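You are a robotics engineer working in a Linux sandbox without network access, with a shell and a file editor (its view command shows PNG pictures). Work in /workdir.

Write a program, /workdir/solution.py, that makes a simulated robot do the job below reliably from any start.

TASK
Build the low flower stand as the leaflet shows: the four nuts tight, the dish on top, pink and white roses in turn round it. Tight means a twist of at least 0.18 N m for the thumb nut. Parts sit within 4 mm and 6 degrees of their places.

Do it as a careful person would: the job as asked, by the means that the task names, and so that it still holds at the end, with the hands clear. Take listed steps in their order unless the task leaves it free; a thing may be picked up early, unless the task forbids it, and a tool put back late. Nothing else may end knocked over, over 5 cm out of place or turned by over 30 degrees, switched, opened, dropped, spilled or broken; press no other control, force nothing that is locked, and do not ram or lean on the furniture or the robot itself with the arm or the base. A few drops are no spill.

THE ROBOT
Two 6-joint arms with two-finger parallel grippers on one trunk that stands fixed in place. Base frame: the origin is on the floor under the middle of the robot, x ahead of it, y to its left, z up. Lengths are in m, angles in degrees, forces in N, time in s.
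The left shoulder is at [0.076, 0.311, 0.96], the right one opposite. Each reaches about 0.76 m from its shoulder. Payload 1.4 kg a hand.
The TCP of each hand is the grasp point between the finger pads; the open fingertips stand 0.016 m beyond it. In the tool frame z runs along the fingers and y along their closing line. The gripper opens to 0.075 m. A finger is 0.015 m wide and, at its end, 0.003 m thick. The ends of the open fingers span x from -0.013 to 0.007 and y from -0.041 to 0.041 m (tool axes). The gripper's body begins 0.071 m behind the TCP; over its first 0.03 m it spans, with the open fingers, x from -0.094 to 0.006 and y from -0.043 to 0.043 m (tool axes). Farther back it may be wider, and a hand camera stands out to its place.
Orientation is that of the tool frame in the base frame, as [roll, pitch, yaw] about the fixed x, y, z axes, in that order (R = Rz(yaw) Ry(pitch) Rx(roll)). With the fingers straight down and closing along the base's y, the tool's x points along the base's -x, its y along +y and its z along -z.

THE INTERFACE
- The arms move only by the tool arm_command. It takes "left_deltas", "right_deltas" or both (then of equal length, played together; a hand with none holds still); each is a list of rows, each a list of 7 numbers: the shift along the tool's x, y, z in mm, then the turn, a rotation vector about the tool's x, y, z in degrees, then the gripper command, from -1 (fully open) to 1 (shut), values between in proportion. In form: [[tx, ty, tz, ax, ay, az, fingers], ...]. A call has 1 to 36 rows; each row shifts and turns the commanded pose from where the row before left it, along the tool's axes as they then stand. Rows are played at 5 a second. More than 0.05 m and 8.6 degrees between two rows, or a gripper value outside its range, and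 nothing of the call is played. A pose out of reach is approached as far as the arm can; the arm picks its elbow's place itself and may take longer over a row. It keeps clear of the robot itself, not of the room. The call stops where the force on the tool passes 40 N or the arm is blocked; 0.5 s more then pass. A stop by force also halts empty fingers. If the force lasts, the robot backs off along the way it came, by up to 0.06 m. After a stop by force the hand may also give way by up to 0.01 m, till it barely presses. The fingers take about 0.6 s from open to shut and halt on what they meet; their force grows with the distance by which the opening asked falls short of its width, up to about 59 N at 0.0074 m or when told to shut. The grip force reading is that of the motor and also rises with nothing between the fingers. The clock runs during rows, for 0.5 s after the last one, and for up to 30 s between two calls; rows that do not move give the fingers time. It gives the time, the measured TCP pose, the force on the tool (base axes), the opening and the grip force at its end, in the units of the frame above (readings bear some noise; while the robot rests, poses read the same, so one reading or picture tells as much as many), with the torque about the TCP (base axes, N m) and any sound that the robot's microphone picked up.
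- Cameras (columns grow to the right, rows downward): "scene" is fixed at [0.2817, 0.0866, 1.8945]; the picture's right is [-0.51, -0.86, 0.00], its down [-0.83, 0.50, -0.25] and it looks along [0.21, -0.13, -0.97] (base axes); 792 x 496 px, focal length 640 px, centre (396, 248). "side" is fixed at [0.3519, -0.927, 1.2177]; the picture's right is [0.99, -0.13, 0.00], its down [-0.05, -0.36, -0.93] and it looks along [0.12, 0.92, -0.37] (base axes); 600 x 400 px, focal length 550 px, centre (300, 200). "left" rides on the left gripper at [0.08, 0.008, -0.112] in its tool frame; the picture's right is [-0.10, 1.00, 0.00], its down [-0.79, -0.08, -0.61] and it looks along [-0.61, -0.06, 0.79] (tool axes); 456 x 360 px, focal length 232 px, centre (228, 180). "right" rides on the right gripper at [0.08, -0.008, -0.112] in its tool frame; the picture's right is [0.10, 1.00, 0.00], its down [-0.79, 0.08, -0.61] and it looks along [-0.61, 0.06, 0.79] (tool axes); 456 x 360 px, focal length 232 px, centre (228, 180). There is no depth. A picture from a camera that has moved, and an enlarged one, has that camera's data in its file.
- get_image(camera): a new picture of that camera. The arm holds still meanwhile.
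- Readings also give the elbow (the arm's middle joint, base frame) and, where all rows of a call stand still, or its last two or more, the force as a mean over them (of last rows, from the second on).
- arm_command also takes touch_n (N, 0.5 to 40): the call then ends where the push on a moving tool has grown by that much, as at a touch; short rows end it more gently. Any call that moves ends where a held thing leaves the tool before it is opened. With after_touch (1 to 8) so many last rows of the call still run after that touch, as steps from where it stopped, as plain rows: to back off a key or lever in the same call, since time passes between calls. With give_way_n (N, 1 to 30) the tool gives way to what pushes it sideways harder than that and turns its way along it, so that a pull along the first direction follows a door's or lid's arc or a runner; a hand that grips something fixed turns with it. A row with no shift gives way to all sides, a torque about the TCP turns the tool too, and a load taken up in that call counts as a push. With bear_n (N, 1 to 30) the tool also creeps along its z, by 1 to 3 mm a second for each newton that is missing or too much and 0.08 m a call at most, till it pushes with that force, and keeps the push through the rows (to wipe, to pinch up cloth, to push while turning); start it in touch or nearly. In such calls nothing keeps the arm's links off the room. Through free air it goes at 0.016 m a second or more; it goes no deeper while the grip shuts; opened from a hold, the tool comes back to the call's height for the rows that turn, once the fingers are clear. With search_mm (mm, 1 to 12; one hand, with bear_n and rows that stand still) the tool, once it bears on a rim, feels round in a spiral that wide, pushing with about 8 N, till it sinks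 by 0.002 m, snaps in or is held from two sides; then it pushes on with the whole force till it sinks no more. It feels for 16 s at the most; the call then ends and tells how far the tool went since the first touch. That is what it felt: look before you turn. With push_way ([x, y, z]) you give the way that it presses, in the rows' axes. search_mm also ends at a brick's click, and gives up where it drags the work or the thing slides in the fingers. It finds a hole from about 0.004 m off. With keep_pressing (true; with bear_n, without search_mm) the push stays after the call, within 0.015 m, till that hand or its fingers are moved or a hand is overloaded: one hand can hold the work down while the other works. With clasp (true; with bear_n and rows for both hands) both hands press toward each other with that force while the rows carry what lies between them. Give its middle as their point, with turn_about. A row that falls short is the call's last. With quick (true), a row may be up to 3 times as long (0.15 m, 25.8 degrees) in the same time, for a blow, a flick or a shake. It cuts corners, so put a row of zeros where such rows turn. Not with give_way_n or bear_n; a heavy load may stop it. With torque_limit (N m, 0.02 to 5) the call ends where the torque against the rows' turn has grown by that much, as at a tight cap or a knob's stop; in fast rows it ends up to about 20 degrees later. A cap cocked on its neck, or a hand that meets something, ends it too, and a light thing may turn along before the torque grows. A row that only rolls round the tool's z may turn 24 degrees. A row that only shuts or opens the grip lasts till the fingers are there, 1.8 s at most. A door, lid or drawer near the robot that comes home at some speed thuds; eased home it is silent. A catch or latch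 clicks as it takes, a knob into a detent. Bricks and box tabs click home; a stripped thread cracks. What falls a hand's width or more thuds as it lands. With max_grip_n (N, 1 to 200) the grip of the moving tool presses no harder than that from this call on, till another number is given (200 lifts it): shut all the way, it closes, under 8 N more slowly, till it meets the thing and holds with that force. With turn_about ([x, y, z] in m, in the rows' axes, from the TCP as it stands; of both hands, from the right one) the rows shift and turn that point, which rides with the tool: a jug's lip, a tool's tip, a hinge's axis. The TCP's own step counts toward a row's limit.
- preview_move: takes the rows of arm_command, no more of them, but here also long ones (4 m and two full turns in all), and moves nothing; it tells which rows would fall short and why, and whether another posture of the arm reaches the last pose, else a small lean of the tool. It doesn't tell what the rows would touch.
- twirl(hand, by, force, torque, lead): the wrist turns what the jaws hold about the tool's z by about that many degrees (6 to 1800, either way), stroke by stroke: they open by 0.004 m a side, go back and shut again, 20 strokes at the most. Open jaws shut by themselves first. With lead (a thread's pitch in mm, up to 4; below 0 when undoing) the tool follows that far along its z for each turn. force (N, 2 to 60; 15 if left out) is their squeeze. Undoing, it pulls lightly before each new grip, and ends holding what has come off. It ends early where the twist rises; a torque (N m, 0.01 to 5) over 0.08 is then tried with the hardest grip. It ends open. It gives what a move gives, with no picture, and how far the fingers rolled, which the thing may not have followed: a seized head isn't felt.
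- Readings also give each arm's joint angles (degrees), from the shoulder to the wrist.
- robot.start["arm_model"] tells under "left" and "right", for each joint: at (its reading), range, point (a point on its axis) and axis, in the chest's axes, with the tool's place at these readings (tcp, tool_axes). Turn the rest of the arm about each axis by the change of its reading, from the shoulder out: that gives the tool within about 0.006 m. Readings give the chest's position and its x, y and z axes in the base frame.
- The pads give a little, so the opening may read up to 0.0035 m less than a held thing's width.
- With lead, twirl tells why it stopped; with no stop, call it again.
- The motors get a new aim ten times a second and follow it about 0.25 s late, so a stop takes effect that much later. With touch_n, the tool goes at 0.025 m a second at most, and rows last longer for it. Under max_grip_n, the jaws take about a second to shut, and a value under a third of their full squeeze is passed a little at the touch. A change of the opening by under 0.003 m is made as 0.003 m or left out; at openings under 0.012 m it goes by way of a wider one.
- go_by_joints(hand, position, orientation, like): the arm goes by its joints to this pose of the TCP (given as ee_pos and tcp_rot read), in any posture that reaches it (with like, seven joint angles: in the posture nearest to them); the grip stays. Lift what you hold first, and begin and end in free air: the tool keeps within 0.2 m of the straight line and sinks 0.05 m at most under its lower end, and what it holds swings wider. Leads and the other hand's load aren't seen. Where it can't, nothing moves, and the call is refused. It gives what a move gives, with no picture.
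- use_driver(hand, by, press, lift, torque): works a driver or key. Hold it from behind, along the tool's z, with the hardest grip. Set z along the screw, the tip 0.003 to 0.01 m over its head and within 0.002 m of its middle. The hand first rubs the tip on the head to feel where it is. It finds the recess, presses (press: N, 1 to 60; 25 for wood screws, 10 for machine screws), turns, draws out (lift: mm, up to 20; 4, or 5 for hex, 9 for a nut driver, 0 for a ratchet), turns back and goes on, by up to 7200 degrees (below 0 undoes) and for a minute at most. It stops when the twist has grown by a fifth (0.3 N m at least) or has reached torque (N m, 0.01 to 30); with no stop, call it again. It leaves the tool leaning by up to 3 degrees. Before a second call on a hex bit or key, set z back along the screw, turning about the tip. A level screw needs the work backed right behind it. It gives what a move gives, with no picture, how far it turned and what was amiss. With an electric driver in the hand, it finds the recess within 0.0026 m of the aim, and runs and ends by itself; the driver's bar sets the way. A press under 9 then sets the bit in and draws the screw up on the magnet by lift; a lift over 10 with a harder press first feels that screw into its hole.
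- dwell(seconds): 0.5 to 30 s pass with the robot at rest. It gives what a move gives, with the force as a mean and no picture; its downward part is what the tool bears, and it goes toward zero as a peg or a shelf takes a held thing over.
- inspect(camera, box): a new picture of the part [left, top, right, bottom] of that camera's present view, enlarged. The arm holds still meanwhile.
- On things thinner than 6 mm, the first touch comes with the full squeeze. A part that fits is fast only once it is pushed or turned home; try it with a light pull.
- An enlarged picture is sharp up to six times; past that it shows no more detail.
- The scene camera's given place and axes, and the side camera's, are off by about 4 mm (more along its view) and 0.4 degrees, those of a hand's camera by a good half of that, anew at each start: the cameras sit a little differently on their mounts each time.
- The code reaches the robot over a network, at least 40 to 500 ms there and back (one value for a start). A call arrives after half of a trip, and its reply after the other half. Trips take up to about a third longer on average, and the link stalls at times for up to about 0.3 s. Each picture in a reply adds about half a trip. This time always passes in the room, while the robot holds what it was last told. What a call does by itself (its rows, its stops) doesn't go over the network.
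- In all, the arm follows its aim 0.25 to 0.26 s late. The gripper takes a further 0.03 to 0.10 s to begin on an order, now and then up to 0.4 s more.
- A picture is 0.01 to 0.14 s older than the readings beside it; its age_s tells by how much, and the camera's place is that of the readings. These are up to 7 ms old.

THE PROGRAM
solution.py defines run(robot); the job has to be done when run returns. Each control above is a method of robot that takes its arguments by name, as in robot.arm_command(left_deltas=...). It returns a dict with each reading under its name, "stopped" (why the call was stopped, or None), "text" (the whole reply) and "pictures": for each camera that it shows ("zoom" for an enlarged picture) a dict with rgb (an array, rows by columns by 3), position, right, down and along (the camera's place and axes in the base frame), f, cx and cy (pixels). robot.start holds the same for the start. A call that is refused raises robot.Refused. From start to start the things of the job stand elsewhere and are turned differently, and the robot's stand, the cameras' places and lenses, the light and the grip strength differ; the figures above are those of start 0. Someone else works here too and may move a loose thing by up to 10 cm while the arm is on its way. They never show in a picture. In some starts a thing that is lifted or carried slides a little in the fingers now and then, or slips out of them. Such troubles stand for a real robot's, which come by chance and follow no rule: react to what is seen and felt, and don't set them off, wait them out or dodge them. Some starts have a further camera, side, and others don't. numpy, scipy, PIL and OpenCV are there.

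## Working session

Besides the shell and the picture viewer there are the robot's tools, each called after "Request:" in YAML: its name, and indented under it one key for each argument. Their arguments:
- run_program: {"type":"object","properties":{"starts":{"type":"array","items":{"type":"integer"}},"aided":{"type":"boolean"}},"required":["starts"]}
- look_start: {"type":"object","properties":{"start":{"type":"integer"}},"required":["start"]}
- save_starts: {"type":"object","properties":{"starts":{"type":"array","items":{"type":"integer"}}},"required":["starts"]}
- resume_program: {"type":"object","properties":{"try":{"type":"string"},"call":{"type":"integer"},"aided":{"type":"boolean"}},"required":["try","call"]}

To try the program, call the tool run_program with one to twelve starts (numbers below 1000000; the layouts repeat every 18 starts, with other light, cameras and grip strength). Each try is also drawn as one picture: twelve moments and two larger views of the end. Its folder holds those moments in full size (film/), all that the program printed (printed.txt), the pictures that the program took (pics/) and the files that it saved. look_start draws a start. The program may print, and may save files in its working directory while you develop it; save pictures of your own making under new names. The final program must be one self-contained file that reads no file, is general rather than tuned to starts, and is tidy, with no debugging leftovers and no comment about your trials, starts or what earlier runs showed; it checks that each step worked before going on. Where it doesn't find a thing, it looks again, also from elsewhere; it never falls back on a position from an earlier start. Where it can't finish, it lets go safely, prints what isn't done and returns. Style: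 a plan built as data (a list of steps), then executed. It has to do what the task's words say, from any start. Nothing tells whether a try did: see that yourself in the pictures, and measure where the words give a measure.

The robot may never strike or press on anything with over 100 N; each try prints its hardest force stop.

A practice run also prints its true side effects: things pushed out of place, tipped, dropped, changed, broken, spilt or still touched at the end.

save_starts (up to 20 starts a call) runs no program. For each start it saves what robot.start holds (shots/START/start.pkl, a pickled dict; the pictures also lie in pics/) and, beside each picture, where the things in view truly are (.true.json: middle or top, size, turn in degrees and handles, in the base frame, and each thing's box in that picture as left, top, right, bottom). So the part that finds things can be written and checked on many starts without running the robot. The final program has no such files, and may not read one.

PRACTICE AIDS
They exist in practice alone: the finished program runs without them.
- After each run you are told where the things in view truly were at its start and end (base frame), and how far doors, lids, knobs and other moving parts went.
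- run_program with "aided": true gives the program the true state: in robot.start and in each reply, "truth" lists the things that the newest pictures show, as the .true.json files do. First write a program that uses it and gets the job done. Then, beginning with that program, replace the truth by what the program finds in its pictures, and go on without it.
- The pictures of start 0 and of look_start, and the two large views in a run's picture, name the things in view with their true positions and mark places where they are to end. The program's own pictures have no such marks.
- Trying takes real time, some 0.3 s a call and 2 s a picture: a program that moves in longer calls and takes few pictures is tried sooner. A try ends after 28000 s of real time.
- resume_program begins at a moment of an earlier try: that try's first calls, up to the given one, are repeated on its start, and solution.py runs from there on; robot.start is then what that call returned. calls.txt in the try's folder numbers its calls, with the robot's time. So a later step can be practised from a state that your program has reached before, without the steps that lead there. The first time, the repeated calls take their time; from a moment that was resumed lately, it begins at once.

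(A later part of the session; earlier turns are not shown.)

```bash
cd /workdir && sed -n 1,345p dev/work.py
```

```text
# ---------------------------------------------------------------- taking and placing

# Where on the fingers (tool x, z) the part's axis lies and how high on the part (mm), its width there and
# the opening to come with (mm), the squeeze and the part's weight (N), the tilts that may be used (degrees),
# the most that the hand may tilt over the table and the angle after which the part looks the same (degrees),
# how far it is lifted free, and how far it can slide in the fingers without leaving them (mm).
Grip = collections.namedtuple("Grip", "pinch height width opening squeeze weight tilts steepest period lift slide")
STEP = 7.5
AZIMUTHS = np.arange(0, 360, STEP)
GRIPS = {
    "post": Grip((0, 3), 82, 12, 30, 59, 0.6, range(61, 77, 3), 48, 90, 51, 75),
    "plate": Grip((6, 13), 7, 36, 56, 59, 2.7, range(35, 56, 3), 56, 90, 35, 8),
    "nut": Grip((6, 14), 5, 25, 42, 25, 0.7, range(30, 56, 5), 48, STEP, 25, 0),
    "dish": Grip((0, 3), 92, 40, 55, 30, 2.6, range(45, 76, 5), 80, 45, 30, 0),
    "rose": Grip((0, 6), 47, 38, 50, 15, 0.1, range(40, 76, 5), 48, STEP, 35, 0),
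}
FALLEN = {
    "post": GRIPS["post"]._replace(pinch=(-2, 13), tilts=range(61, 141, 6)),
    "nut": GRIPS["nut"]._replace(pinch=(0, 10), height=7, tilts=range(-54, 140, 8)),
    "dish": GRIPS["dish"]._replace(tilts=range(5, 86, 10)),
    "rose": GRIPS["rose"]._replace(tilts=range(40, 140, 8)),
}
BY_THE_FOOT = Grip((-3, 10), 9, 67.6, 75, 59, 2.6, range(126, 145, 6), 58, STEP, 30, 0)


def grip_of(part, grasp):
    """The grip that a grasp belongs to: an overturned dish is taken by its foot."""
    return BY_THE_FOOT if part.name == "dish" and grasp[2, 3] < 0.04 else GRIPS[part.name]


def hold(grip, azimuth, tilt):
    """The hand's pose in the frame of the part that it holds, from angles in degrees."""
    R = hand(azimuth * DEG, tilt * DEG, np.zeros(3))[:3, :3]
    return pose(R, (UP * grip.height - R @ (grip.pinch[0], 0, grip.pinch[1])) * MM)


def backed(T, distance):
    return shifted(T, -distance * T[:3, 2])


def around(p, radius, low, high):
    return p + np.array([(a * radius, b * radius, z) for a, b in CORNERS for z in (low, high)])


def astray(part):
    """Whether a part is loose, but doesn't stand on the table."""
    return not part.holder and (lean_of(part.T) > 3 * DEG or part.p[2] > TABLE + 2 * MM)


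def release_pose(part, place, grasp):
    """The pose in which a part is let go at a place. On the table it lies, or leans as far as the hand needs."""
    if place[2, 3] > TABLE + 1 * MM:
        return place
    tilt = math.atan2(-grasp[2, 0], -grasp[2, 2]) / DEG
    lean = tilt - np.clip(tilt - RESTS[part.name][0], -25, grip_of(part, grasp).steepest)
    return part.shape.rested(place[:3, :3] @ rot(grasp[:3, 1] * lean * DEG), place[:3, 3] + UP * 3 * MM * (abs(lean) > 1))


def resting_pose(part, T):
    """How a part comes to rest on the table when it is let go at T."""
    lean = min(RESTS[part.name], key=lambda rest: abs(rest * DEG - lean_of(T))) * DEG
    R = rot(unit(np.cross(UP, T[:3, 2])) * (lean - lean_of(T))) @ T[:3, :3]
    return part.shape.rested(R, np.append(apply(T, part.shape.bounds[0])[:2], TABLE))


class Handling:
    """Chooses how to hold parts, takes them, and brings them to a pose."""

    def __init__(self, room):
        self.room = room
        self.whim = 0.0  # how much chance has a say in the choice of a grasp, so that a new try differs from the last

    def ease(self, arm, part, H, opening):
        """How easily the hand gets to H, where it holds the part, and away: 0 or less if not at all."""
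        grip, room = GRIPS[part.name], self.room
        halfway, lifted, highest = (shifted(H, UP * rise * MM) for rise in (grip.lift / 2, grip.lift, grip.lift + grip.slide))
        if any(arm.chain.leeway(arm.chain.angles(X)) < 0 for X in (H, lifted)):
            return -1.0
        qs = [arm.solve(X) for X in (H, backed(H, 0.02), backed(H, 0.05), halfway, lifted)]
        leeway = min(arm.chain.leeway(q) for q in qs)
        if leeway < 2 * DEG:
            return -1.0
        gap = room.clearance(arm, qs, opening * MM, [part] + room.other(arm).bodies, False,
                             slack=grip.height < 10 or H[2, 3] < TABLE + 0.025).min()
        ease = min(gap / (10 * MM), leeway / (12 * DEG), 1.0) + 0.1 * gap / 0.03 + 0.1 * leeway
        ease *= 1 if arm.chain.leeway(arm.solve(highest)) > 2 * DEG else 0.7
        return ease * DICE.uniform(1 - self.whim, 1) if gap > 0 else -1.0

    def headroom(self, arm, H):
        """How far the hand can rise straight from H, up to the length by which its part may slide."""
        rises = np.linspace(0, GRIPS[arm.held.name].slide * MM, 6)
        qs = [arm.solve(shifted(H, UP * rise)) for rise in rises[1:]]
        gaps = self.room.clearance(arm, qs, arm.opening, self.room.other(arm).bodies, False)
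        return rises[np.argmin([arm.chain.leeway(q) > 2 * DEG and gap > 4 * MM for q, gap in zip(qs, gaps)] + [False])]

    def arcs(self, arm, nut, place, grasp):
        """From each azimuth, how many degrees a hand with this grasp can turn a nut at that place clockwise."""
        qs = {i: arm.solve(spun(place, azimuth) @ grasp) for i, azimuth in enumerate(AZIMUTHS)}
        qs = {i: q for i, q in qs.items() if arm.chain.leeway(q) > 4 * DEG}
        free = np.zeros(len(AZIMUTHS), bool)
        if qs:
            free[list(qs)] = self.room.clearance(arm, list(qs.values()), 46 * MM, [nut] + self.room.other(arm).bodies,
                                                 False, 0.012, True) > 6 * MM
        return STEP * np.array([min(np.argmin(np.roll(free, -i - 1)[::-1]) - 1, 20) for i in range(len(free))])

    def placings(self, arm, part, place, grasp, turns):
        """How easily a hand with this grasp holds the part at the place, turned by each of these angles."""
        opening = grip_of(part, grasp).width + 10
        eases = np.array([self.ease(arm, part, release_pose(part, spun(place, turn), grasp) @ grasp, opening) for turn in turns])
        if part.name == "nut" and place[2, 3] > TABLE + 0.1:
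            return np.minimum(1.5 * eases, self.arcs(arm, part, place, grasp) / 150)
        return eases

    def choose(self, arm, part, T, place):
        """The easiest grasp that takes the part from T to the place, after its ease."""
        usual, best = GRIPS[part.name], (-1.0, None)
        grip = FALLEN.get(part.name, usual) if lean_of(T) > 20 * DEG else usual
        if part.name == "dish" and lean_of(T) > 90 * DEG:
            grip = BY_THE_FOOT
        azimuths = AZIMUTHS[AZIMUTHS % (90 if part.name == "post" else STEP) == 0]
        for tilt in grip.tilts:
            liking, grasps = 1 - 0.008 * abs(tilt - usual.tilts[0]), [hold(grip, azimuth, tilt) for azimuth in azimuths]
            taking = np.array([self.ease(arm, part, T @ grasp, grip.opening) for grasp in grasps])
            if taking.max() * liking > max(best[0], 0):
                placing = self.placings(arm, part, place, grasps[0], azimuths)
                placing = np.array([placing[(azimuths - azimuth) % grip.period == 0].max() for azimuth in azimuths])
                eases = liking * np.minimum(taking, placing) * (0.8 + 0.2 * np.maximum(taking, placing).clip(0, 1))
                best = max(best, (eases.max(), grasps[np.argmax(eases)]), key=lambda option: option[0])
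        return best

    def handiest(self, parts, place):
        """Of all ways to bring one of these parts to the place: the best one's ease, grasp, arm and part."""
        options = []
        for arm, part in sorted(itertools.product(self.room.arms, parts), key=lambda pair: norm(pair[0].chain.origin - pair[1].p)):
            options.append((*self.choose(arm, part, part.T, place), arm, part))
            if options[-1][0] > 0.5 + self.whim:
                break
        return max(options, key=lambda option: option[0])

    def facing(self, arm, place):
        """The held part's pose at the place, turned by whole periods to where the arm holds it most easily, or None."""
        grasp = inv(arm.held.seat)
        turns = np.arange(0, 360, grip_of(arm.held, grasp).period)
        eases = self.placings(arm, arm.held, place, grasp, turns)
        return release_pose(arm.held, spun(place, turns[np.argmax(eases)]), grasp) if eases.max() > 0 else None

    def holding(self):
        return next((arm for arm in self.room.arms if arm.held), None)

    def fetch(self, parts, place):
        """Get one of these parts into a hand that can bring it to the place. Returns the arm and the part's goal."""
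        parts = list(filter(astray, parts)) or parts
        for _ in range(5):
            arm = self.holding()
            if not arm:
                ease, grasp, arm, part = self.handiest(parts, place)
                LOG('fetch', part.name, arm.side, round(ease, 2), part.p, None if grasp is None else round(math.atan2(-grasp[2, 0], -grasp[2, 2]) / DEG))
                if ease <= 0:
                    self.relay(parts, place)
                    continue
                self.take(arm, part, grasp)
            goal = self.facing(arm, place)
            if goal is not None:
                return arm, goal
            self.relay([arm.held], place)
        raise Trouble(f"no arm can bring a {parts[0].name} to its place")

    def relay(self, parts, place=None):
        """Set one of these parts down on the table, where an arm can take it on to the place."""
        room = self.room

        def handy(T):
            return place is None or RESTS[parts[0].name][0] or any(self.choose(arm, parts[0], T, place)[0] > 0.1 for arm in room.arms)

        for T in filter(handy, room.free_places(parts[0])[:100:2]):
            if not self.holding():
                ease, grasp, arm, part = self.handiest(parts, T)
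                if grasp is None:
                    break
                if ease <= 0:
                    continue
                LOG('relay grasp', arm.side, round(ease, 2), round(math.atan2(-grasp[2, 0], -grasp[2, 2]) / DEG))
                self.take(arm, part, grasp)
            arm = self.holding()
            goal = self.facing(arm, T)
            if goal is not None and (arm.held.name != "dish" or handy(resting_pose(arm.held, goal))):
                LOG('RELAY', arm.held.name, goal[:3, 3], round(lean_of(goal) / DEG))
                return self.set_down(arm, goal)
        raise Trouble(f"no arm can bring a {parts[0].name} to its place")

    def set_down(self, arm, goal):
        """Let the held part down on the table, and see where it has come to rest."""
        room, part = self.room, arm.held
        room.travel(arm, shifted(goal, UP * (0.02 + arm.slide * max(goal[2, 2], 0))) @ inv(part.seat))
        room.look([arm], None, {part: doubt(2, 2)})
        self.sink(arm, goal, 1.0)
        self.let_go(arm, None)
        if part.name == "dish" and astray(part):
            arm.glide(backed(arm.hand.T, 0.05), 0.005)
        part.lost = True
        room.review()

    def grip(self, arm, part, grasp):
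        """Close in on a part by the hand's own camera, and shut the fingers on it."""
        room, grip = self.room, grip_of(part, grasp)
        room.park(room.other(arm))
        arm.open_to(grip.opening * MM)
        room.travel(arm, backed(part.T @ grasp, 0.05))
        rack = part.holder if part.holder and part.holder.name in CONTENTS else part
        free = {rack: doubt(3, 4, 3, 3) if astray(part) else doubt(2, 1, 0.01, 0.01)}
        free.setdefault(part, doubt(0.7, 1, 0.01, 0.5))
        for distance in (0.015, 0):
            counts = room.look([arm], around(np.append((part.T @ grasp)[:2, 3] if astray(part) else part.p[:2], part.p[2]), 0.06, 0, 0.1), free)
            seen, found = np.sum([tally(counts, body=body) for body in room.family(rack)], axis=0)
            if found < max(8, {"nut": 0.25, "rose": 0.3}.get(part.name, 0.4) * seen):
                part.lost = not part.holder
                raise Trouble(f"the {part.name} is not where it was")
            arm.glide(backed(part.T @ grasp, distance))
        arm.settle(part.T @ grasp, 1.5 * MM)
        LOG('settle miss', twist_to(arm.hand.T, part.T @ grasp) / U, arm.trim / DEG)
        arm.shut(grip.squeeze)
        LOG('shut', arm.opening, arm.reply[arm.side + '_gripper_force'], twist_to(arm.hand.T, part.T @ grasp) / U)
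        if abs(arm.opening - (grip.width - 1) * MM) > 4 * MM:
            raise Trouble(f"the {part.name} is not between the fingers")
        part.T = shifted(part.T, -arm.hand.T[:3, 1] * apply(inv(arm.hand.T), apply(part.T, UP * grip.height * MM))[1])
        arm.carry(part, grip)

    def take(self, arm, part, grasp):
        self.grip(arm, part, grasp)
        lifted = shifted(arm.hand.T, UP * GRIPS[part.name].lift * MM)
        arm.glide(shifted(lifted, UP * self.headroom(arm, lifted)), 0.006)
        LOG('lifted', arm.opening, arm.reply[arm.side + '_gripper_force'])

    def sight(self, arm, points, unsure=1.0):
        """Measure the held part against the stand round these points, from both hands. Returns whether it shows."""
        room = self.room
        counts = room.look([arm, room.other(arm)], points, {arm.held: doubt(1.2 * unsure, unsure)})
        seen, found = np.sum([tally(counts, body=body) for body in room.outlined(room.named("base")[0])], axis=0)
        if found < 0.35 * seen:
            raise Trouble("the stand is not where it was")
        seen, found = tally(counts, body=arm.held)
        return found > max(12, 0.45 * seen)

    def allow_for_slide(self, arm, points):
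        """See whether a post has slid in the fingers; what looks so is checked before another background."""
        post, room = arm.held, self.room
        slide = room.slide_of(arm) if post.name == "post" else 0.0
        for _ in range(2):
            if slide == math.inf and self.shift(arm, [UP * 0.03, UP * 0.015]):
                room.watch(arm, points)
                slide = room.slide_of(arm)
        if slide == math.inf:
            raise Trouble("the post's foot is not seen to hang free")
        if abs(slide) > 4 * MM:
            step = 0.015 * unit(np.cross(UP, post.p - room.other(arm).camera.p))
            if self.shift(arm, [step, -step]):
                slide = np.median([0, slide, room.slide_of(arm)])
            post.T = post.T @ upright(-UP * slide)
            LOG('SLID', slide)

    def shift(self, arm, steps):
        """Move the held part by the first of these steps that there is room for. Returns whether there is one."""
        for step in steps:
            if self.fits(arm, shifted(arm.held.T, step)):
                arm.glide(shifted(arm.hand.T, step))
                return True
        return False

    def check_hold(self, arm, points):
        """See how the held part lies in the fingers."""
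        self.allow_for_slide(arm, points)
        if not (self.sight(arm, points, 2) or self.sight(arm, points, 3)):
            raise Trouble(f"the {arm.held.name} is not seen in the fingers")

    def fits(self, arm, T):
        """Whether the arm can hold its part at T."""
        q = arm.solve(T @ inv(arm.held.seat))
        return arm.chain.leeway(q) > 2 * DEG and self.room.clearance(arm, [q], arm.opening, load=False, slack=True)[0] > 2 * MM

    def carry(self, arm, T, points):
        """Bring the held part to T, high enough to clear the stand had it slid, with the other hand's camera on these points."""
        arm.slide = self.headroom(arm, T @ inv(arm.held.seat))
        self.room.travel(arm, shifted(T, UP * arm.slide) @ inv(arm.held.seat))
        if arm.held.name == "post":
            self.room.watch(arm, points)
            self.allow_for_slide(arm, points)
            if self.fits(arm, T):
                arm.glide(T @ inv(arm.held.seat))
        self.room.watch(arm, points)
        self.check_hold(arm, points)

    def hover(self, arm, T, points, within):
        """Bring the held part to T, in free air, by what both hands' cameras show."""
        part = arm.held
        if not self.fits(arm, T):
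            raise Trouble(f"the {part.name} lies badly in the fingers")
        arm.glide(T @ inv(part.seat), 0.005)
        for _ in range(5):
            arm.settle(T @ inv(part.seat), within, 3, part.seat)
            if norm(part.p - T[:3, 3]) > 15 * MM:
                raise Trouble(f"the {part.name} is held up on its way")
            self.sight(arm, points)
            miss = twist_to(part.T, T)
            LOG('hover', miss / U, arm.trim / DEG)
            if norm(miss[:2]) < 1.3 * within and abs(miss[2]) < 3.5 * MM and norm(miss[3:]) < 1.3 * DEG:
                return
        if norm(miss[:2]) > 3 * within or abs(miss[2]) > 7 * MM:
            raise Trouble(f"the {part.name} does not come to rest over its place")

    def press(self, arm, steps):
        """Go through (part pose, force) steps, pushing at the held part's foot."""
        seat = arm.held.seat
        if arm.bear([(T @ inv(seat), force) for T, force in steps], seat[:3, 3]):
            raise Trouble(f"the {arm.held.name} met something")

    def sink(self, arm, goal, force):
        """Let the held part down to its goal, press it home, and ease off."""
        part = arm.held
        heights = np.linspace(part.p[2] - goal[2, 3], 0, int(abs(part.p[2] - goal[2, 3]) / (2 * MM)) + 2)
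        self.press(arm, [(shifted(goal, UP * z), -UP * ramp(heights[0] - z, 8 * MM, 14 * MM)) for z in heights]
                   + [(goal, -force * s * UP) for s in (0.3, 0.6, 1, 1, 1, 1)])
        LOG('sunk', twist_to(goal, part.T) / U)
        arm.load = 0.0
        self.press(arm, [(shifted(goal, UP * (part.p[2] - goal[2, 3])), -force * s * UP) for s in (0.6, 0.3, 0.1, 0.1, 0.1)])

    def dips(self, arm, mouth):
        """Whether the held part goes past this pose under the lightest of pushes."""
        self.press(arm, [(shifted(mouth, -UP * depth * MM), np.zeros(3)) for depth in (-2, 0, 1, 2, 3, 4, 5, 6, 7, 8, 9, 9, 9)])
        LOG('dipped', twist_to(mouth, arm.held.T) / U)
        return arm.held.p[2] < mouth[2, 3] - 4 * MM

    def sits(self, part, goal, leniency=1.0):
        miss = twist_to(goal, part.T) / leniency
        LOG('sits', part.name, miss * leniency / U)
        return norm(miss[:2]) < 4 * MM and -3.5 * MM < miss[2] < 1.8 * MM and norm(miss[3:5]) < 2.5 * DEG

    def raise_to(self, arm, T, points):
        """After a miss, lift the held part straight up to the height of T."""
        arm.load = GRIPS[arm.held.name].weight
        for _ in range(2):
            arm.glide(shifted(arm.hand.T, UP * max(T[2, 3] - arm.held.p[2], 0)), 0.005)
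            self.check_hold(arm, points)
            if arm.held.p[2] > T[2, 3] - 5 * MM:
```

```bash
cd /workdir && sed -n 345,690p dev/work.py
```

```text
            if arm.held.p[2] > T[2, 3] - 5 * MM:
                break

    def lower(self, arm, goal, height, points, force):
        """Let the held part down from that height onto its goal. A part that a miss would upset is tried lightly first."""
        part, mouth = arm.held, shifted(goal, UP * height)
        way = (1.1 if part.name == "rose" else 2.2) * MM * unit((part.p - arm.camera.p) * [1, 1, 0])
        for aside in (0 * way, 0 * way, way, -way, np.cross(UP, way), np.cross(way, UP)):
            self.hover(arm, shifted(mouth, aside + UP * 4 * MM), points, 1.0 * MM)
            if part.name != "rose" or self.dips(arm, shifted(mouth, aside)):
                self.sink(arm, shifted(goal, aside), force)
                if self.sight(arm, points) and self.sits(part, goal):
                    return
            self.raise_to(arm, shifted(mouth, UP * 0.009), points)
        raise Trouble(f"the {part.name} does not go onto its place")

    def let_go(self, arm, holder):
        width = grip_of(arm.held, inv(arm.held.seat)).width
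        arm.release(holder)
        arm.open_to((width + 10) * MM)
        arm.glide(backed(arm.hand.T, 0.05))

    def withdraw(self):
        """Take both hands clear of the things, and the empty ones out of the way."""
        room = self.room
        for arm in sorted(room.arms, key=lambda arm: room.clearance(arm, [arm.q], arm.opening)[0]):
            arm.trim, arm.load = np.zeros(6), GRIPS[arm.held.name].weight if arm.held else 0.0
            arm.get_in_step(anyway=True)
            if not arm.held and arm.opening > WIDE * (1 - arm.fingers) / 2 + 1.5 * MM:
                arm.open_to(arm.opening + 10 * MM)
            if room.clearance(arm, [arm.q], arm.opening)[0] < 5 * MM:
                arm.glide(shifted(arm.hand.T, UP * GRIPS[arm.held.name].lift * MM) if arm.held else backed(arm.hand.T, 0.04))
            room.park(arm)


# ---------------------------------------------------------------- the steps of the leaflet

class Builder(Handling):
    """Each step leaves alone what is done already, so that it can be tried again."""

    sockets = ()

    @property
    def base(self):
        return self.room.named("base")[0]

    def loose(self, name, tint=None):
        """The parts of a kind that are not yet in the stand."""
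        return [part for part in self.room.named(name) if self.base not in part.lineage() and part.tint == tint]

    def fitted(self, name, place):
        """The part of that kind that the stand has at this place, or None."""
        return next((part for part in self.room.family(self.base) if part.name == name and norm(part.p - place[:3, 3]) < 0.015), None)

    def on_base(self, offset):
        return self.base.T @ upright(offset)

    def leave(self, arm, holder, goal, points):
        """Let go of the part, and see that it stays at its goal."""
        room, part = self.room, arm.held
        self.let_go(arm, holder)
        part.T = goal
        seen, found = tally(room.look([arm, room.other(arm)], points, {part: doubt(1.0, 1.0)}), body=part)
        LOG('left', part.name, found, seen)
        if found < 0.3 * seen or not self.sits(part, goal, 1.5):
            part.ride(None)
            raise Trouble(f"the {part.name} has not stayed in its place")
        part.T = spun(goal, wrap(yaw_of(part.T) - yaw_of(goal)) / DEG * (part.name == "dish"))

    def take_stock(self):
        """Find the things, and how the hands and their cameras truly lie."""
        room = self.room
        for arm in room.arms:
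            room.park(arm)
            room.find_fingers(arm)
        room.survey()
        for arm in room.arms:
            room.calibrate(arm)
        self.sockets = sorted(SOCKETS, key=lambda socket: -norm(apply(self.base.T, socket)[:2]))

    def fit_post(self, number):
        """Set a post's lowest corner into the socket, push it into the socket's corner, and stand it up there."""
        place = self.on_base(self.sockets[number] + UP * SOCKET_FLOOR)
        if self.fitted("post", place):
            return
        arm, goal = self.fetch(self.loose("post"), place)
        post, mouth = arm.held, shifted(goal, UP * (SOCKET_TOP - SOCKET_FLOOR))
        points = around(mouth[:3, 3], 0.02, -0.02, 0.06)
        self.carry(arm, shifted(mouth, UP * 0.015), points)

        def leaning(corner, inside, lean, height):
            R = rot(np.cross(UP, unit(corner)) * lean * DEG)
            return pose(R @ mouth[:3, :3], mouth[:3, 3] + (corner * (6 - inside) + UP * height - R @ corner * 6) * MM)

        corners = sorted((mouth[:3, :3] @ (a, b, 0) for a, b in CORNERS), key=lambda way: way @ arm.hand.T[:3, 2])
        for corner in [way for way in corners if self.fits(arm, leaning(way, 3, 10, 2))][:2] * 2:
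            self.hover(arm, leaning(corner, 3, 10, 3), points, 1.5 * MM)
            self.press(arm, [(leaning(corner, 3, 10, -1), -1.5 * s * UP) for s in (0.3, 0.6, 1, 1, 1)]
                       + [(leaning(corner, 3 - 3 * s, 10, -2), 1.3 * s * corner - 1.5 * UP) for s in (0.2, 0.4, 0.6, 0.8, 1, 1, 1, 1)]
                       + [(leaning(corner, 0, 10 - 10 * s, -3), (1.3 - 0.5 * s) * corner - (1.5 + s) * UP) for s in np.linspace(0.1, 1, 10)]
                       + [(leaning(corner, 0, 0, -5), s * corner - 2.5 * UP) for s in (0.55, 0.3, 0, 0, 0)])
            miss = twist_to(mouth, post.T)
            LOG('entered', miss / U)
            if miss[2] < -5 * MM and norm(miss[:2]) < 8 * MM:
                self.sink(arm, goal, 4)
                if self.sight(arm, points) and self.sits(post, goal):
                    return self.leave(arm, self.base, goal, points)
            self.raise_to(arm, shifted(mouth, UP * 0.014), points)
        raise Trouble("the post does not go into its socket")

    def lay_plate(self):
        place = self.on_base(UP * (SOCKET_FLOOR + SHOULDER))
        if not self.fitted("plate", place):
            arm, goal = self.fetch(self.loose("plate"), place)
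            points = around(goal[:3, 3], 0.085, -0.04, 0.03)
            self.carry(arm, shifted(goal, UP * 0.026), points)
            self.lower(arm, goal, STUD_TIP - SHOULDER, points, 3)
            self.leave(arm, self.base, goal, points)

    def start_nut(self, place):
        """Set a nut on its stud and give it its first turn. Returns the arm, which is still round the nut."""
        arm, goal = self.fetch(self.loose("nut"), shifted(place, UP * THREAD))
        nut, points = arm.held, around(place[:3, 3], 0.03, -0.02, 0.03)
        self.carry(arm, shifted(goal, UP * 0.02), points)
        self.lower(arm, goal, STUD_TIP - SHOULDER - PLATE_TOP - THREAD, points, 1.5)
        grasp = inv(nut.seat)
        path = self.swing(arm, goal, grasp, 0, -max(self.arcs(arm, nut, goal, grasp)[0], STEP))
        self.make_room(arm, path)
        arm.follow(path, force=-1.5 * UP)
        arm.release(self.base)
        nut.T = goal
        return arm

    def swing(self, arm, T, grasp, start, end):
        return [arm.solve(spun(T, azimuth) @ grasp) for azimuth in np.linspace(start, end, int(abs(end - start) / 8) + 2)]

    def make_room(self, arm, path):
        if self.room.clearance(arm, path, 46 * MM, self.room.things, False).min() < 15 * MM:
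            self.room.park(self.room.other(arm))

    def nut_height(self, arm, nut, place):
        """How far the nut stands above its seat."""
        nut.T, helper = upright((*place[:2, 3], nut.p[2])), self.room.other(arm)
        for unsure in (1.5, 4):
            counts = self.room.look([arm] + [helper] * (not self.room.parked(helper)), around(place[:3, 3], 0.04, -0.03, 0.03),
                                    {nut: doubt(unsure / 3, 1, unsure)})
            seen, found = tally(counts, body=nut)
            LOG('height', twist_to(place, nut.T)[:5] / U[:5], seen, found)
            if found > max(10, 0.4 * seen):
                return nut.p[2] - place[2, 3]
        nut.ride(None)
        raise Trouble("the nut is not seen on its stud")

    def best_stroke(self, arms, nut, place):
        """The longest stroke on a nut: its arc, arm, grasp and first pose."""
        grip, level, strokes = GRIPS["nut"]._replace(pinch=(5, 15)), shifted(place, UP * 1 * MM), []
        for arm, tilt in itertools.product(arms, grip.tilts):
            arcs = self.arcs(arm, nut, level, hold(grip, 0, tilt))
            strokes.append((arcs.max(), arm, hold(grip, 0, tilt), spun(level, AZIMUTHS[np.argmax(arcs)])))
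        return max(strokes, key=lambda stroke: stroke[0] * DICE.uniform(1 - self.whim, 1))

    def screw_nut(self, number):
        """Run a nut down in light strokes, and tighten it with the hardest grip."""
        room, place = self.room, self.on_base(self.sockets[number] + UP * (SOCKET_FLOOR + SHOULDER + PLATE_TOP))
        starter = None if self.fitted("nut", place) else self.start_nut(place)
        nut = self.fitted("nut", place)
        arc, arm, grasp, start = self.best_stroke(room.arms, nut, place)
        if starter and self.best_stroke([starter], nut, place)[0] >= 0.7 * arc:
            arc, arm, grasp, start = self.best_stroke([starter], nut, place)
        LOG('arc', arm.side, round(math.atan2(-grasp[2, 0], -grasp[2, 2]) / DEG), round(wrap(yaw_of(start)) / DEG), arc)
        if arc < 3 * STEP:
            raise Trouble("no hand has room to turn the nut")
        if arm is not starter or arm.hand.T[2, 0] > -0.3:
            self.withdraw()
            arm.open_to(46 * MM)
            entry = max((spun(start, -turn) @ grasp for turn in np.arange(0, arc, STEP)), key=lambda H: self.ease(arm, nut, H, 46))
            room.travel(arm, backed(entry, 0.04))
            self.nut_height(arm, nut, place)
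            arm.glide(entry)
        self.make_room(arm, self.swing(arm, start, grasp, 0, -arc))
        height = nut.p[2] - place[2, 3]
        for stroke in range(int(10 * 360 / arc)):
            if stroke % 4 == 3:
                height = self.nut_height(arm, nut, place)
            arm.open_to(46 * MM, later=True)
            ahead = apply(inv(start), arm.hand.p + arm.hand.T[:3, 2])
            path = self.swing(arm, start, grasp, (math.atan2(ahead[1], ahead[0]) / DEG - 90) % -360 + 90, 0)
            arm.follow(path, 0.06, quick=True, max_grip_n=200)
            LOG('back', twist_to(arm.pose_at(path[-1]), arm.hand.T) / U, arm.trim / DEG)
            arm.learn_trim(path[-1])
            arm.get_in_step(anyway=norm(arm.hand.p - arm.pose_at(path[-1])[:3, 3]) > 7 * MM)
            if height > 0.2 * MM:
                turn, starting = min(arc, 360 * height / PITCH), height > THREAD - 1 * MM
                arm.open_to((GRIPS["nut"].width - 2.5) * MM, later=True)
                path = self.swing(arm, start, grasp, 0, -turn)
                arm.follow(path, 0.033 if starting else 0.05, force=-(1.5 if starting else 0.3) * UP, quick=not starting)
                LOG('stroke', stroke, twist_to(arm.pose_at(path[-1]), arm.hand.T) / U, arm.wrench, arm.opening, arm.reply[arm.side + '_gripper_force'])
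                height -= PITCH * turn / 360
                nut.T = shifted(place, UP * max(height, 0))
            elif self.tighten(arm, self.swing(arm, start, grasp, 0, -arc)):
                break
        else:
            raise Trouble("the nut does not get tight")
        arm.open_to(46 * MM)
        arm.glide(backed(arm.hand.T, 0.05))
        if abs(self.nut_height(arm, nut, place)) > 1.5 * MM:
            raise Trouble("the nut is not down on the plate")
        nut.T = place

    def tighten(self, arm, path):
        """Turn along the path bit by bit with the hardest grip. Returns whether the twist has shown the nut tight."""
        arm.open_to(0, later=True)
        twists = []
        for q in path[1:]:
            if arm.play([q + arm.offset(q)]):
                return False
            LOG('  twist', arm.wrench, twist_to(arm.pose_at(q), arm.hand.T) / U, arm.opening)
            if arm.wrench[5] > TIGHT:
                arm.shiver(q, size=1.0, rows=6)
                LOG('  shivered', arm.wrench, twist_to(arm.pose_at(q), arm.hand.T) / U)
                twists.append(arm.wrench[5])
                if max(twists) > TIGHT or sum(twist > FAIRLY_TIGHT for twist in twists) > 1:
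                    return True
        return False

    def set_dish(self):
        plate = self.room.named("plate")[0]
        place = plate.T @ upright(UP * PLATE_TOP)
        if not self.fitted("dish", place):
            arm, goal = self.fetch(self.loose("dish"), place)
            points = around(goal[:3, 3], 0.075, -0.01, 0.09)
            self.carry(arm, shifted(goal, UP * 0.036), points)
            self.lower(arm, goal, BOSS_TOP - PLATE_TOP, points, 3)
            self.leave(arm, plate, goal, points)

    def square_dish(self):
        """The dish's pose, turned by whole holes to where its axes come nearest to the base's."""
        dish = self.room.named("dish")[0]
        return spun(dish.T, 45 * round(wrap(yaw_of(self.base.T) - yaw_of(dish.T)) / (45 * DEG)))

    def rose_place(self, number):
        return self.square_dish() @ upright(HOLES[number] + UP * (FOAM - STEM_DEPTH))

    def plant_rose(self, tint, number):
        room, dish = self.room, self.room.named("dish")[0]
        if not self.fitted("rose", self.rose_place(number)):
            arm, goal = self.fetch(self.loose("rose", tint), self.rose_place(number))
            seat, points = inv(dish.T) @ goal, around(goal[:3, 3], 0.04, 0.01, 0.09)
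            self.carry(arm, shifted(goal, UP * (STEM_DEPTH + 0.012)), points)
            room.look([arm, room.other(arm)], around(dish.p, 0.085, -0.02, 0.09), {dish: doubt(0.5, 1.0, 0.01, 0.01)})
            LOG('dish', dish.p, wrap(yaw_of(dish.T) - yaw_of(self.base.T), 45 * DEG) / DEG)
            self.lower(arm, dish.T @ seat, STEM_DEPTH, points, 2)
            self.leave(arm, dish, dish.T @ seat, points)

    def check_top(self):
        """Look the top over from both hands. Set in anew a rose that doesn't sit, and turn the dish true."""
        room, dish = self.room, self.room.named("dish")[0]
        points = around(dish.p, 0.085, -0.02, 0.1)
        for _ in range(4):
            for tint, number in ROSES:
                self.plant_rose(tint, number)
            for arm in room.arms:
                room.glance(arm, dish.p + UP * 0.03, 32, 0.3)
            seen, found = tally(room.look(room.arms, points, {dish: doubt(0.5, 2, 0.01, 0.01)}), body=dish)
            if found < max(40, 0.4 * seen):
                raise Trouble("the dish is not seen on the plate")
            seats = {rose: rose.seat for rose in room.named("rose")}
            counts = room.look(room.arms, points, {rose: doubt(1, 1, 2) for rose in seats})
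            for rose, seat in seats.items():
                seen, found = tally(counts, body=rose)
                LOG('top rose', found, seen)
                if seen > 25 and (found < 0.2 * seen or not self.sits(rose, dish.T @ seat, 2)):
                    rose.ride(None)
                else:
                    rose.seat = seat
            error = wrap(yaw_of(self.base.T) - yaw_of(self.square_dish())) / DEG
            LOG('top', error)
            if not all(rose.holder for rose in seats):
                room.review()
            elif abs(error) > 2:
                self.turn_dish(spun(dish.T, error), points)
            else:
                return
        raise Trouble("the top does not come right")

    def turn_dish(self, goal, points):
        """Turn the dish on its boss by the flower in its middle."""
        dish, plate = self.room.named("dish")[0], self.room.named("plate")[0]
        ease, grasp, arm, _ = self.handiest([dish], goal)
        if ease <= 0:
            raise Trouble("no hand has room to turn the dish")
        self.grip(arm, dish, grasp)
        arm.load = 0.0
        arm.shiver(arm.solve(upright(dish.p, yaw_of(goal)) @ inv(dish.seat)))
        self.let_go(arm, plate)
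        dish.T = goal

    def do(self, action, *details):
        """Do a step; where it goes wrong, clear the view, look round and try another way. Returns whether it is done."""
        for attempt in range(8):
            self.whim = min(0.2 * attempt, 0.6)
            try:
                if attempt:
                    self.withdraw()
                if self.sockets:
                    self.room.review()
                if attempt % 3 == 0 and attempt and self.holding():
                    self.relay([self.holding().held])
                action(self, *details)
                return True
            except (Trouble, self.room.robot.Refused, ValueError) as trouble:
                LOG('TROUBLE', trouble, '' if isinstance(trouble, Trouble) else __import__('traceback').format_exc())
                print("Trouble:", trouble)
        return False

    def clear_away(self):
        """Set down what is still in a hand, and park both."""
        self.withdraw()
        if self.holding():
            self.relay([self.holding().held])
            self.withdraw()


ROSES = [("pink", number) for number in (0, 2, 4, 6)] + [("white", number) for number in (1, 3, 5, 7)]
PLAN = [
    ("finding the things", Builder.take_stock),
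    *[(f"post {number + 1}", Builder.fit_post, number) for number in range(4)],
    ("the plate", Builder.lay_plate),
    *[(f"nut {number + 1}", Builder.screw_nut, number) for number in range(4)],
    ("the dish", Builder.set_dish),
    *[(f"the {tint} rose in hole {number + 1}", Builder.plant_rose, tint, number) for tint, number in ROSES],
    ("the last check", Builder.check_top),
]


def run(robot):
    builder = Builder(Room(robot))
    undone = list(itertools.dropwhile(lambda step: builder.do(*step[1:]), PLAN))
    for thing in builder.room.things:
        thing.lost = False
    if not builder.do(Builder.clear_away):
        print("The hands are not clear.")
    print("Not done: " + ", ".join(step[0] for step in undone) if undone else "The flower stand is built.")
```

```bash
cd /workdir && sed -n 1,290p dev/room.py
```

```text
# ---------------------------------------------------------------- what stands where

ON_TABLE = doubt(5, 4, 0.01, 0.01)
DICE = np.random.default_rng(0)
CROWN = np.pad(circle(9, 12), ((0, 0), (0, 1)), constant_values=54) * MM
CONTENTS = {"post rack": ("post", POST_SLOTS), "rose rack": ("rose", ROSE_SLOTS)}


class Room:
    """The things on the table, as the cameras show them."""

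    def __init__(self, robot):
        self.robot, self.things, self.tabletop, self.earlier = robot, [], None, None
        self.arms = [Arm(robot, "left"), Arm(robot, "right")]
        self.scene = Body("scene", None, camera_pose(robot.start["pictures"]["scene"]))
        self.lenses = {camera: View(robot.start["pictures"][camera.name], camera)
                       for camera in [self.scene] + [arm.camera for arm in self.arms]}

    def named(self, name):
        return [thing for thing in self.things if thing.name == name]

    def marks(self):
        """The things whose edges are known well enough to measure by."""
        return [thing for thing in self.things if thing.name != "leaflet" and not thing.lost]

    def other(self, arm):
        return self.arms[arm is self.arms[0]]

    def view(self, camera, points=None, border=12):
        """A new picture, enlarged to these points if there are any."""
        screens = [arm.hand for arm in self.arms] + [arm.links for arm in self.arms if arm.camera is not camera]
        if points is None:
            return View(self.robot.get_image(camera=camera.name)["pictures"][camera.name], camera, screens)
        lens = self.lenses[camera]
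        pixels = np.clip(lens.project(np.array(points)), 0, lens.size)
        half = lens.size / 2 * np.clip(((np.ptp(pixels, axis=0) + 2 * border) / lens.size).max(), 1 / 6, 1)
        middle = np.clip((pixels.min(0) + pixels.max(0)) / 2, half, lens.size - half)
        box = np.round(np.concatenate([middle - half, middle + half])).astype(int).tolist()
        return View(self.robot.inspect(camera=camera.name, box=box)["pictures"]["zoom"], camera, screens)

    def close_up(self, camera, things, border=12):
        return self.view(camera, np.vstack([apply(thing.T, thing.shape.surface) for thing in things]), border)

    def family(self, thing):
        return [body for body in self.things if thing in body.lineage()]

    def add(self, name):
        thing = Body(name, SHAPES[name], upright((0, 0, 0)))
        part, slots = CONTENTS.get(name, (None, []))
        self.things += [thing] + [Body(part, SHAPES[part], upright(slot), thing) for slot in slots]
        return thing

    def outlined(self, thing):
        """A thing and what rides on it, but for the roses, whose petals have no set outline."""
        return [body for body in self.family(thing) if body is thing or body.name != "rose"]

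    def find(self, thing, view, where=True):
        """Look for a thing that stands on the table. Returns whether it was found."""
        family, first, results = self.family(thing), thing.T, []
        for score, thing.T in spot(view, thing.name, [body for body in self.things if body not in family], where):
            turns = (0,) if thing.name == "nut" else range(-20, 25, 5) if thing.name == "dish" else (-3, 0, 3)
            seen, found = seek(view, thing, ON_TABLE, self.outlined(thing), self.things, view.pixels(10 * MM, thing.p),
                               [spun(thing.T, turn) for turn in turns], 2)
            results.append((score + found / (seen + 1) * (0.3 if thing.name == "nut" else 1), thing.T))
        score, T = max(results, key=lambda result: result[0], default=(0, None))
        LOG('find', thing.name, np.round([r[0] for r in results], 2))
        thing.lost = score < (0.85 if thing.name == "nut" else 1.15)
        thing.T = first if thing.lost else T
        return not thing.lost

    def survey(self):
        """Find everything on the table, and the scene camera's height over the table with it."""
        view, given, self.things = self.view(self.scene), self.scene.p, []
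        for name in ["dish", "base", "plate", "rose rack", "post rack"] + 4 * ["nut"]:
            self.find(self.add(name), view)
        loose = [thing for thing in self.things if not thing.holder]
        if sum(thing.lost for thing in loose) > 5:
            raise Trouble("the kit is not to be seen")
        middle = np.mean([thing.p for thing in loose if thing.name != "nut" and not thing.lost], axis=0)
        if not self.find(self.add("leaflet"), view, (norm(GRID) > norm(middle[:2])) & (norm(GRID - middle[:2]) < 0.5)):
            self.things.pop()
        for thing in [thing for thing in loose if thing.lost]:
            if not any(self.find(thing, other) for other in self.look_round(middle, [(55, 0.45), (40, 0.45)])):
                raise Trouble(f"the {thing.name} is not to be seen")
        self.park_both()
        views = [self.close_up(self.scene, self.family(thing)) for thing in loose if thing.name != "nut"]
        views.append(self.close_up(self.scene, self.named("nut")))
        free = {self.scene: doubt(4, 0.4, height=20), **{thing: ON_TABLE for thing in loose}}
        counts = fit(views, [thing for thing in self.marks() if thing.name != "rose"], self.things, free, (6, 4, 3, 2, 1.5, 1.2))
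        LOG('survey', [(t.name, tally(counts, body=t)) for t in loose], (self.scene.p - given) / MM)
        SHOW('survey', views, self.things)
        for arm in self.arms:
            arm.errors[11] += (self.scene.p - given)[2] / 2
        self.sort_roses()
        self.map_table(view)
        self.earlier = view.smooth

    def map_table(self, view):
        """List points on the tabletop, each with its distance from the edge: what shows dark or lies among the things."""
        points = np.dstack([GRID, np.full(GRID.shape[:2], TABLE)])
        dark, cells = tints(view.colours(view.project(points)))["dark"][::4, ::4] > 0.5, points[::4, ::4].reshape(-1, 3)
        rim = ConvexHull(np.vstack([apply(thing.T, thing.shape.surface)[:, :2] for thing in self.marks()])).equations
        among = ((cells[:, :2] @ rim[:, :2].T + rim[:, 2]).max(1) < 0).reshape(dark.shape)
        dark &= (view.shows(cells, [TRUNK]) & (norm(cells[:, :2]) > 0.32)).reshape(dark.shape)
        areas = cv2.connectedComponents((dark | among).astype(np.uint8), connectivity=4)[1]
        depths = math.dist(*cells[:2]) * cv2.distanceTransform((areas == areas[among][0]).astype(np.uint8), cv2.DIST_L2, 5)
        self.tabletop = cells.reshape(*dark.shape, 3), depths

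    def sort_roses(self):
        """The four reddest roses are the pink ones."""
        roses = self.named("rose")
        view = self.close_up(self.scene, roses)
        hues = np.array([view.hue(apply(rose.T, CROWN)) for rose in roses])
        redness = hues[:, 0] - hues[:, 1]
        LOG('redness', redness * 100)
        for rose, hue, value in zip(roses, hues, redness):
            rose.tint, rose.hue, rose.slot = "pink" if value > np.median(redness) else "white", hue, rose.seat

    def back_in_rack(self, view, rose):
        """Whether a rose that has gone astray shows by its colour in its slot; it then belongs to the rack again."""
        rack = self.named("rose rack")[0]
        crown = apply(rack.T @ rose.slot, CROWN)
        LOG('SLOT', norm(view.hue(crown) - rose.hue))
        if norm(view.hue(crown) - rose.hue) > 0.06 or not view.shows(crown, self.family(self.named("base")[0])).all():
            return False
        rose.holder, rose.seat, rose.lost = rack, rose.slot, False
        return True

    def overview(self):
        self.park_both()
        return self.view(self.scene)

    def review(self):
        """Find anew the things that are no longer where they were."""
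        view, complete = self.overview(), True
        for thing in [thing for thing in self.things if not (thing.holder or thing.name == "leaflet" or self.still_there(view, thing))]:
            complete &= (self.search if thing.name in RESTS else self.find_again)(self.overview(), thing)
            if thing.lost:
                raise Trouble(f"a {thing.name} is nowhere to be seen")
        if complete:
            self.earlier = view.smooth

    def still_there(self, view, thing):
        """Whether a thing shows where it was, in this picture or a closer one, or too little of that place shows."""
        if thing.lost:
            return False
        seat, family = thing.seat, self.outlined(thing)
        seen, found = tally(fit([view], family, self.things, {thing: doubt(1.5, 0.4, 0.01, 0.01)}, (1.5, 1.2)))
        thing.seat = seat
        if seen >= 30 and found > 0.7 * seen:
            return True
        closer = self.close_up(self.scene, family)
        seen, found = seek(closer, thing, doubt(5, 1, 0.01, 0.01), family, self.things, closer.pixels(7 * MM, thing.p))
        shows = found > (0.5 if thing.name in RESTS else 0.6) * seen
        if thing.name != "nut" or found < 0.6 * seen: LOG('  closer', thing.name, found, seen, twist_to(seat, thing.seat) / U)
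        if seen < 30 or not shows:
            thing.seat = seat
        return seen < 30 or shows

    def find_again(self, view, thing):
        """Look for the base or a rack, with what it holds, near where it was."""
        before, family = thing.T, self.outlined(thing)
        guesses = [min((spun(T, turn) for turn in range(0, 360, LOOKS[thing.name][2])), key=lambda T: norm(twist_to(before, T)))
                   for _, T in spot(view, thing.name, [], norm(GRID - thing.p[:2]) < 0.16)]
        seek(view, thing, doubt(50, 15, 0.01, 0.01), family, self.things, view.pixels(0.11, thing.p),
             guesses + [spun(before, turn) for turn in range(-30, 31, 3)], 4)
        seen, found = tally(fit([self.close_up(self.scene, family)], family, self.things, {thing: ON_TABLE}, (6, 4, 3, 2, 1.5, 1.2)))
        LOG('FIND AGAIN', thing.name, twist_to(before, thing.T) / U, found, seen)
        if found < max(40, 0.55 * seen):
            thing.T = before
        return thing.T is not before

    def search(self, view, part):
        """Look for a loose part on the open table, then where the scene has changed, then by its colour from both hands."""
        if part.name == "rose" and self.back_in_rack(view, part):
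            return True
        base, known = self.named("base")[0], [thing for thing in self.things if thing is not part and not thing.lost]

        def leads():
            yield view, 100 * (1 - tints(view.smooth)["dark"]), known
            yield view, norm(view.smooth - self.earlier), [thing for thing in known if thing.name in ("nut", "post")]
            for other in self.look_round(base.p, [(25, 0.33), (50, 0.4)]) if part.lost else ():
                tinted = 100 * ramp(np.ptp(other.smooth, axis=2) / (other.smooth.mean(2) + 10), 0.3, 0.6)
                yield other, tinted, [thing for thing in known if thing is not base]

        before = best = (0.52 if part.shape.size < 0.05 else 0.61, part.T)
        for lead in leads():
            best, part.T = max(best, self.search_in(*lead, part), key=lambda match: match[0]), before[1]
            if best[0] > 0.62:
                break
        part.T, part.lost = best[1], part.lost and best is before
        return best is not before

    def search_in(self, view, oddness, cover, part):
        """The best match for a part at the oddest places of the tabletop that these things don't cover."""
        grid = np.stack(np.meshgrid(*(np.arange(2, n, 4) for n in view.size)), -1)
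        ground, (cells, depths) = view.on_level(grid, TABLE + 1 * MM).reshape(-1, 3), self.tabletop
        open_ground = (KDTree(cells[depths > 0.015]).query(ground)[0] < 0.012) & view.shows(ground, cover, -1)
        nearness = open_ground / (1 + (norm(ground[:, :2] - part.p[:2]) / 0.35) ** 2)
        oddness = np.float32(np.minimum(oddness, 100) * cv2.resize(nearness.reshape(grid.shape[:2]), oddness.shape[::-1]))
        size = view.pixels(part.shape.size, np.append(part.p[:2], TABLE))
        oddness = cv2.GaussianBlur(oddness, (0, 0), size / 2.5) - 0.7 * cv2.GaussianBlur(oddness, (0, 0), size)
        results, least = [(0, None)], max(oddness.max() / 3, 3)
        while len(results) < 7 and oddness.max() > least and max(share for share, _ in results) < 0.75:
            pixel = cv2.minMaxLoc(oddness)[3]
            LOG('  peak', pixel, round(oddness.max(), 1))
            cv2.circle(oddness, pixel, int(1.3 * size), 0, -1)
            results.append(self.identify(view, pixel, part))
        share, T = max(results, key=lambda result: result[0])
        LOG('SEARCH', part.name, view.camera.name, np.round([r[0] for r in results], 2), None if T is None else (T[:3, 3].round(3), round(lean_of(T) / DEG)))
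        return share, T

    def identify(self, view, pixel, part):
        """How well the part, in any way that it rests, matches what shows at that pixel; and its pose there."""
        others, shape = [thing for thing in self.things if thing is not part and not thing.lost], part.shape
        ray = np.linspace(view.camera.p, view.on_level(pixel, TABLE), 800)
        blocked = np.min([thing.shape.clearance(apply(inv(thing.T), ray), 0.01) for thing in others], axis=0) < 0
        floor = ray[np.argmax(blocked), 2] if blocked.any() else TABLE
        middle = view.on_level(pixel, floor + np.ptp(shape.surface[:, 2]) / 2 * (shape.size < 0.09))
        closer = self.view(view.camera, middle + 1.9 * shape.size * FACETS)
        spins = range(0, {"plate": 90, "dish": 45}.get(part.name, 1), 6)
        results = [(0.0, None)]
        for level, lean in itertools.product({floor, TABLE} if shape.size > 0.05 else [floor], RESTS[part.name]):
            for bearing in range(0, 360 if lean % 180 else 1, 30):
                guesses = [shape.rested(rot(UP * (bearing + turn) * DEG) @ rot((0, lean * DEG, 0)) @ rot(UP * spin * DEG),
                                        np.append(middle[:2], level)) for turn in ((0, -10, 10) if lean else (0,)) for spin in spins]
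                part.T = guesses[0]
                unsure = doubt(30, 8, 0.1 * shape.size / MM, 6) if lean % 90 else doubt(30, 8, 0.01, 0.01)
                seen, found = seek(closer, part, unsure, [part], self.things, closer.pixels(0.7 * shape.size, middle), guesses, 1 if lean else 3)
                gaps = [thing.shape.clearance(apply(inv(thing.T) @ part.T, shape.surface), 0.01) for thing in others]
                if found > 15 and np.percentile(np.min(gaps, axis=0), 3) > -5 * MM:
                    unlikely = 0.04 * (lean > 0) + 0.08 * (part.name == "post" and lean % 90 > 0)
                    results.append((found / (max(seen, 0.7 * len(closer.outline(part, [part])[0])) + 4) - unlikely, part.T))
        LOG('  identify', pixel, round(floor - TABLE, 3), [(round(r[0], 2), round(lean_of(r[1]) / DEG)) for r in sorted(results[1:], key=lambda r: -r[0])[:5]])
        if results[1:]: part.T = max(results, key=lambda r: r[0])[1]; SHOW('identify', [closer], [part], self.things)
        return max(results, key=lambda result: result[0])

    def free_places(self, part):
        """Poses on the table with room round them for the part, the handiest for both arms first."""
        cells, depths = (values[::3, ::3] for values in self.tabletop)
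        spots, needed = cells[depths > 0] + 0.01 * UP, max(part.shape.size + 0.005, 0.05)
        spare = np.min([thing.shape.clearance(apply(inv(thing.T), spots), 0.15) for thing in self.things if thing is not part]
                       + [depths[depths > 0]], axis=0) - needed
        costs = sum(np.maximum(norm(spots - arm.chain.origin), 0.5) ** 2 for arm in self.arms) - 5 * np.minimum(spare, 0.025)
        return [upright((*spots[i, :2], TABLE)) for i in np.argsort(costs) if spare[i] > 0]

    def slide_of(self, arm):
        """How far a held post has slid down: the other hand follows its colour to its end. Infinite if none shows."""
        post, helper, seat = arm.held, self.other(arm), arm.held.seat
        view, slide = self.view(helper.camera, apply(post.T, [UP * 0.06, -UP * 0.1]), 25), math.inf
        if self.lock(helper, view):
            seek(view, post, doubt(2, 0.5, 0.01, 1.5), [post], self.things, view.pixels(6 * MM, post.p))
            others = [thing for thing in self.things if thing is not post]
            depths = np.arange(-25 if view.shows(apply(post.T, UP * 0.025 + 0.007 * FACETS), others).all() else -10, 100, 0.5) * MM
            axis, across = apply(post.T, np.outer(depths, -UP)), unit(np.cross(post.T[:3, 2], post.p - view.camera.p))
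            strip = cv2.blur(view.colours(view.project(axis[:, None] + np.outer(np.linspace(-5, 5, 21) * MM, across))), (1, 4))
            steps = np.percentile(norm(strip[8:] - strip[:-8]) / (strip[:-8].mean(2) + 40), 75, axis=1)
            first = np.argmax(steps > 0.14)
            end = first + np.argmax(steps[first:first + 10]) + 4
            if steps[first] > 0.14 and view.shows(axis[:end + 8], others).all():
                slide = depths[end]
            LOG('slide', round(depths[end] / MM, 1), round(slide / MM, 1), round(steps[end - 4], 2))
            if slide > 4 * MM: SHOW('slid', [view], [post], self.things)
        post.seat, helper.hand.T = seat, helper.pose_at(helper.q)
        return slide

    def find_swung(self, views, part, covariance):
        """Search wider for a held part that matches badly: it may have swung in the fingers. Returns whether it has."""
        grasp, seat = part.holder.T, part.seat
        swing = 4 * DEG * np.append(np.cross(grasp[:3, 1], part.p - grasp[:3, 3]), grasp[:3, 1])
        unsure = 2 * covariance + np.outer(swing, swing)
        guesses = [grasp @ pose(rot((0, angle, 0)), np.zeros(3)) @ seat
                   for angle in np.linspace(-42, 42, 2 * int(part.shape.size / (3.5 * MM)) + 1) * DEG]

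        def share():
            seen, found = tally(fit(views, [part], self.things, {part: unsure}))
            return found / (seen + 5)

        best = (share() + 0.12, seat)
        shares = [best[0] - 0.12]
        for view in views if best[0] < 0.8 else ():
            part.seat = seat
            seek(view, part, unsure, [part], self.things, view.pixels(14 * MM, part.p), guesses, 4)
            shares.append(share())
            best = max(best, (shares[-1], part.seat), key=lambda match: match[0])
        part.seat = best[1]
        LOG('SWUNG' if part.seat is not seat else '  hold', part.name, np.round(shares, 2), twist_to(grasp @ seat, part.T) / U)
        return part.seat is not seat
```

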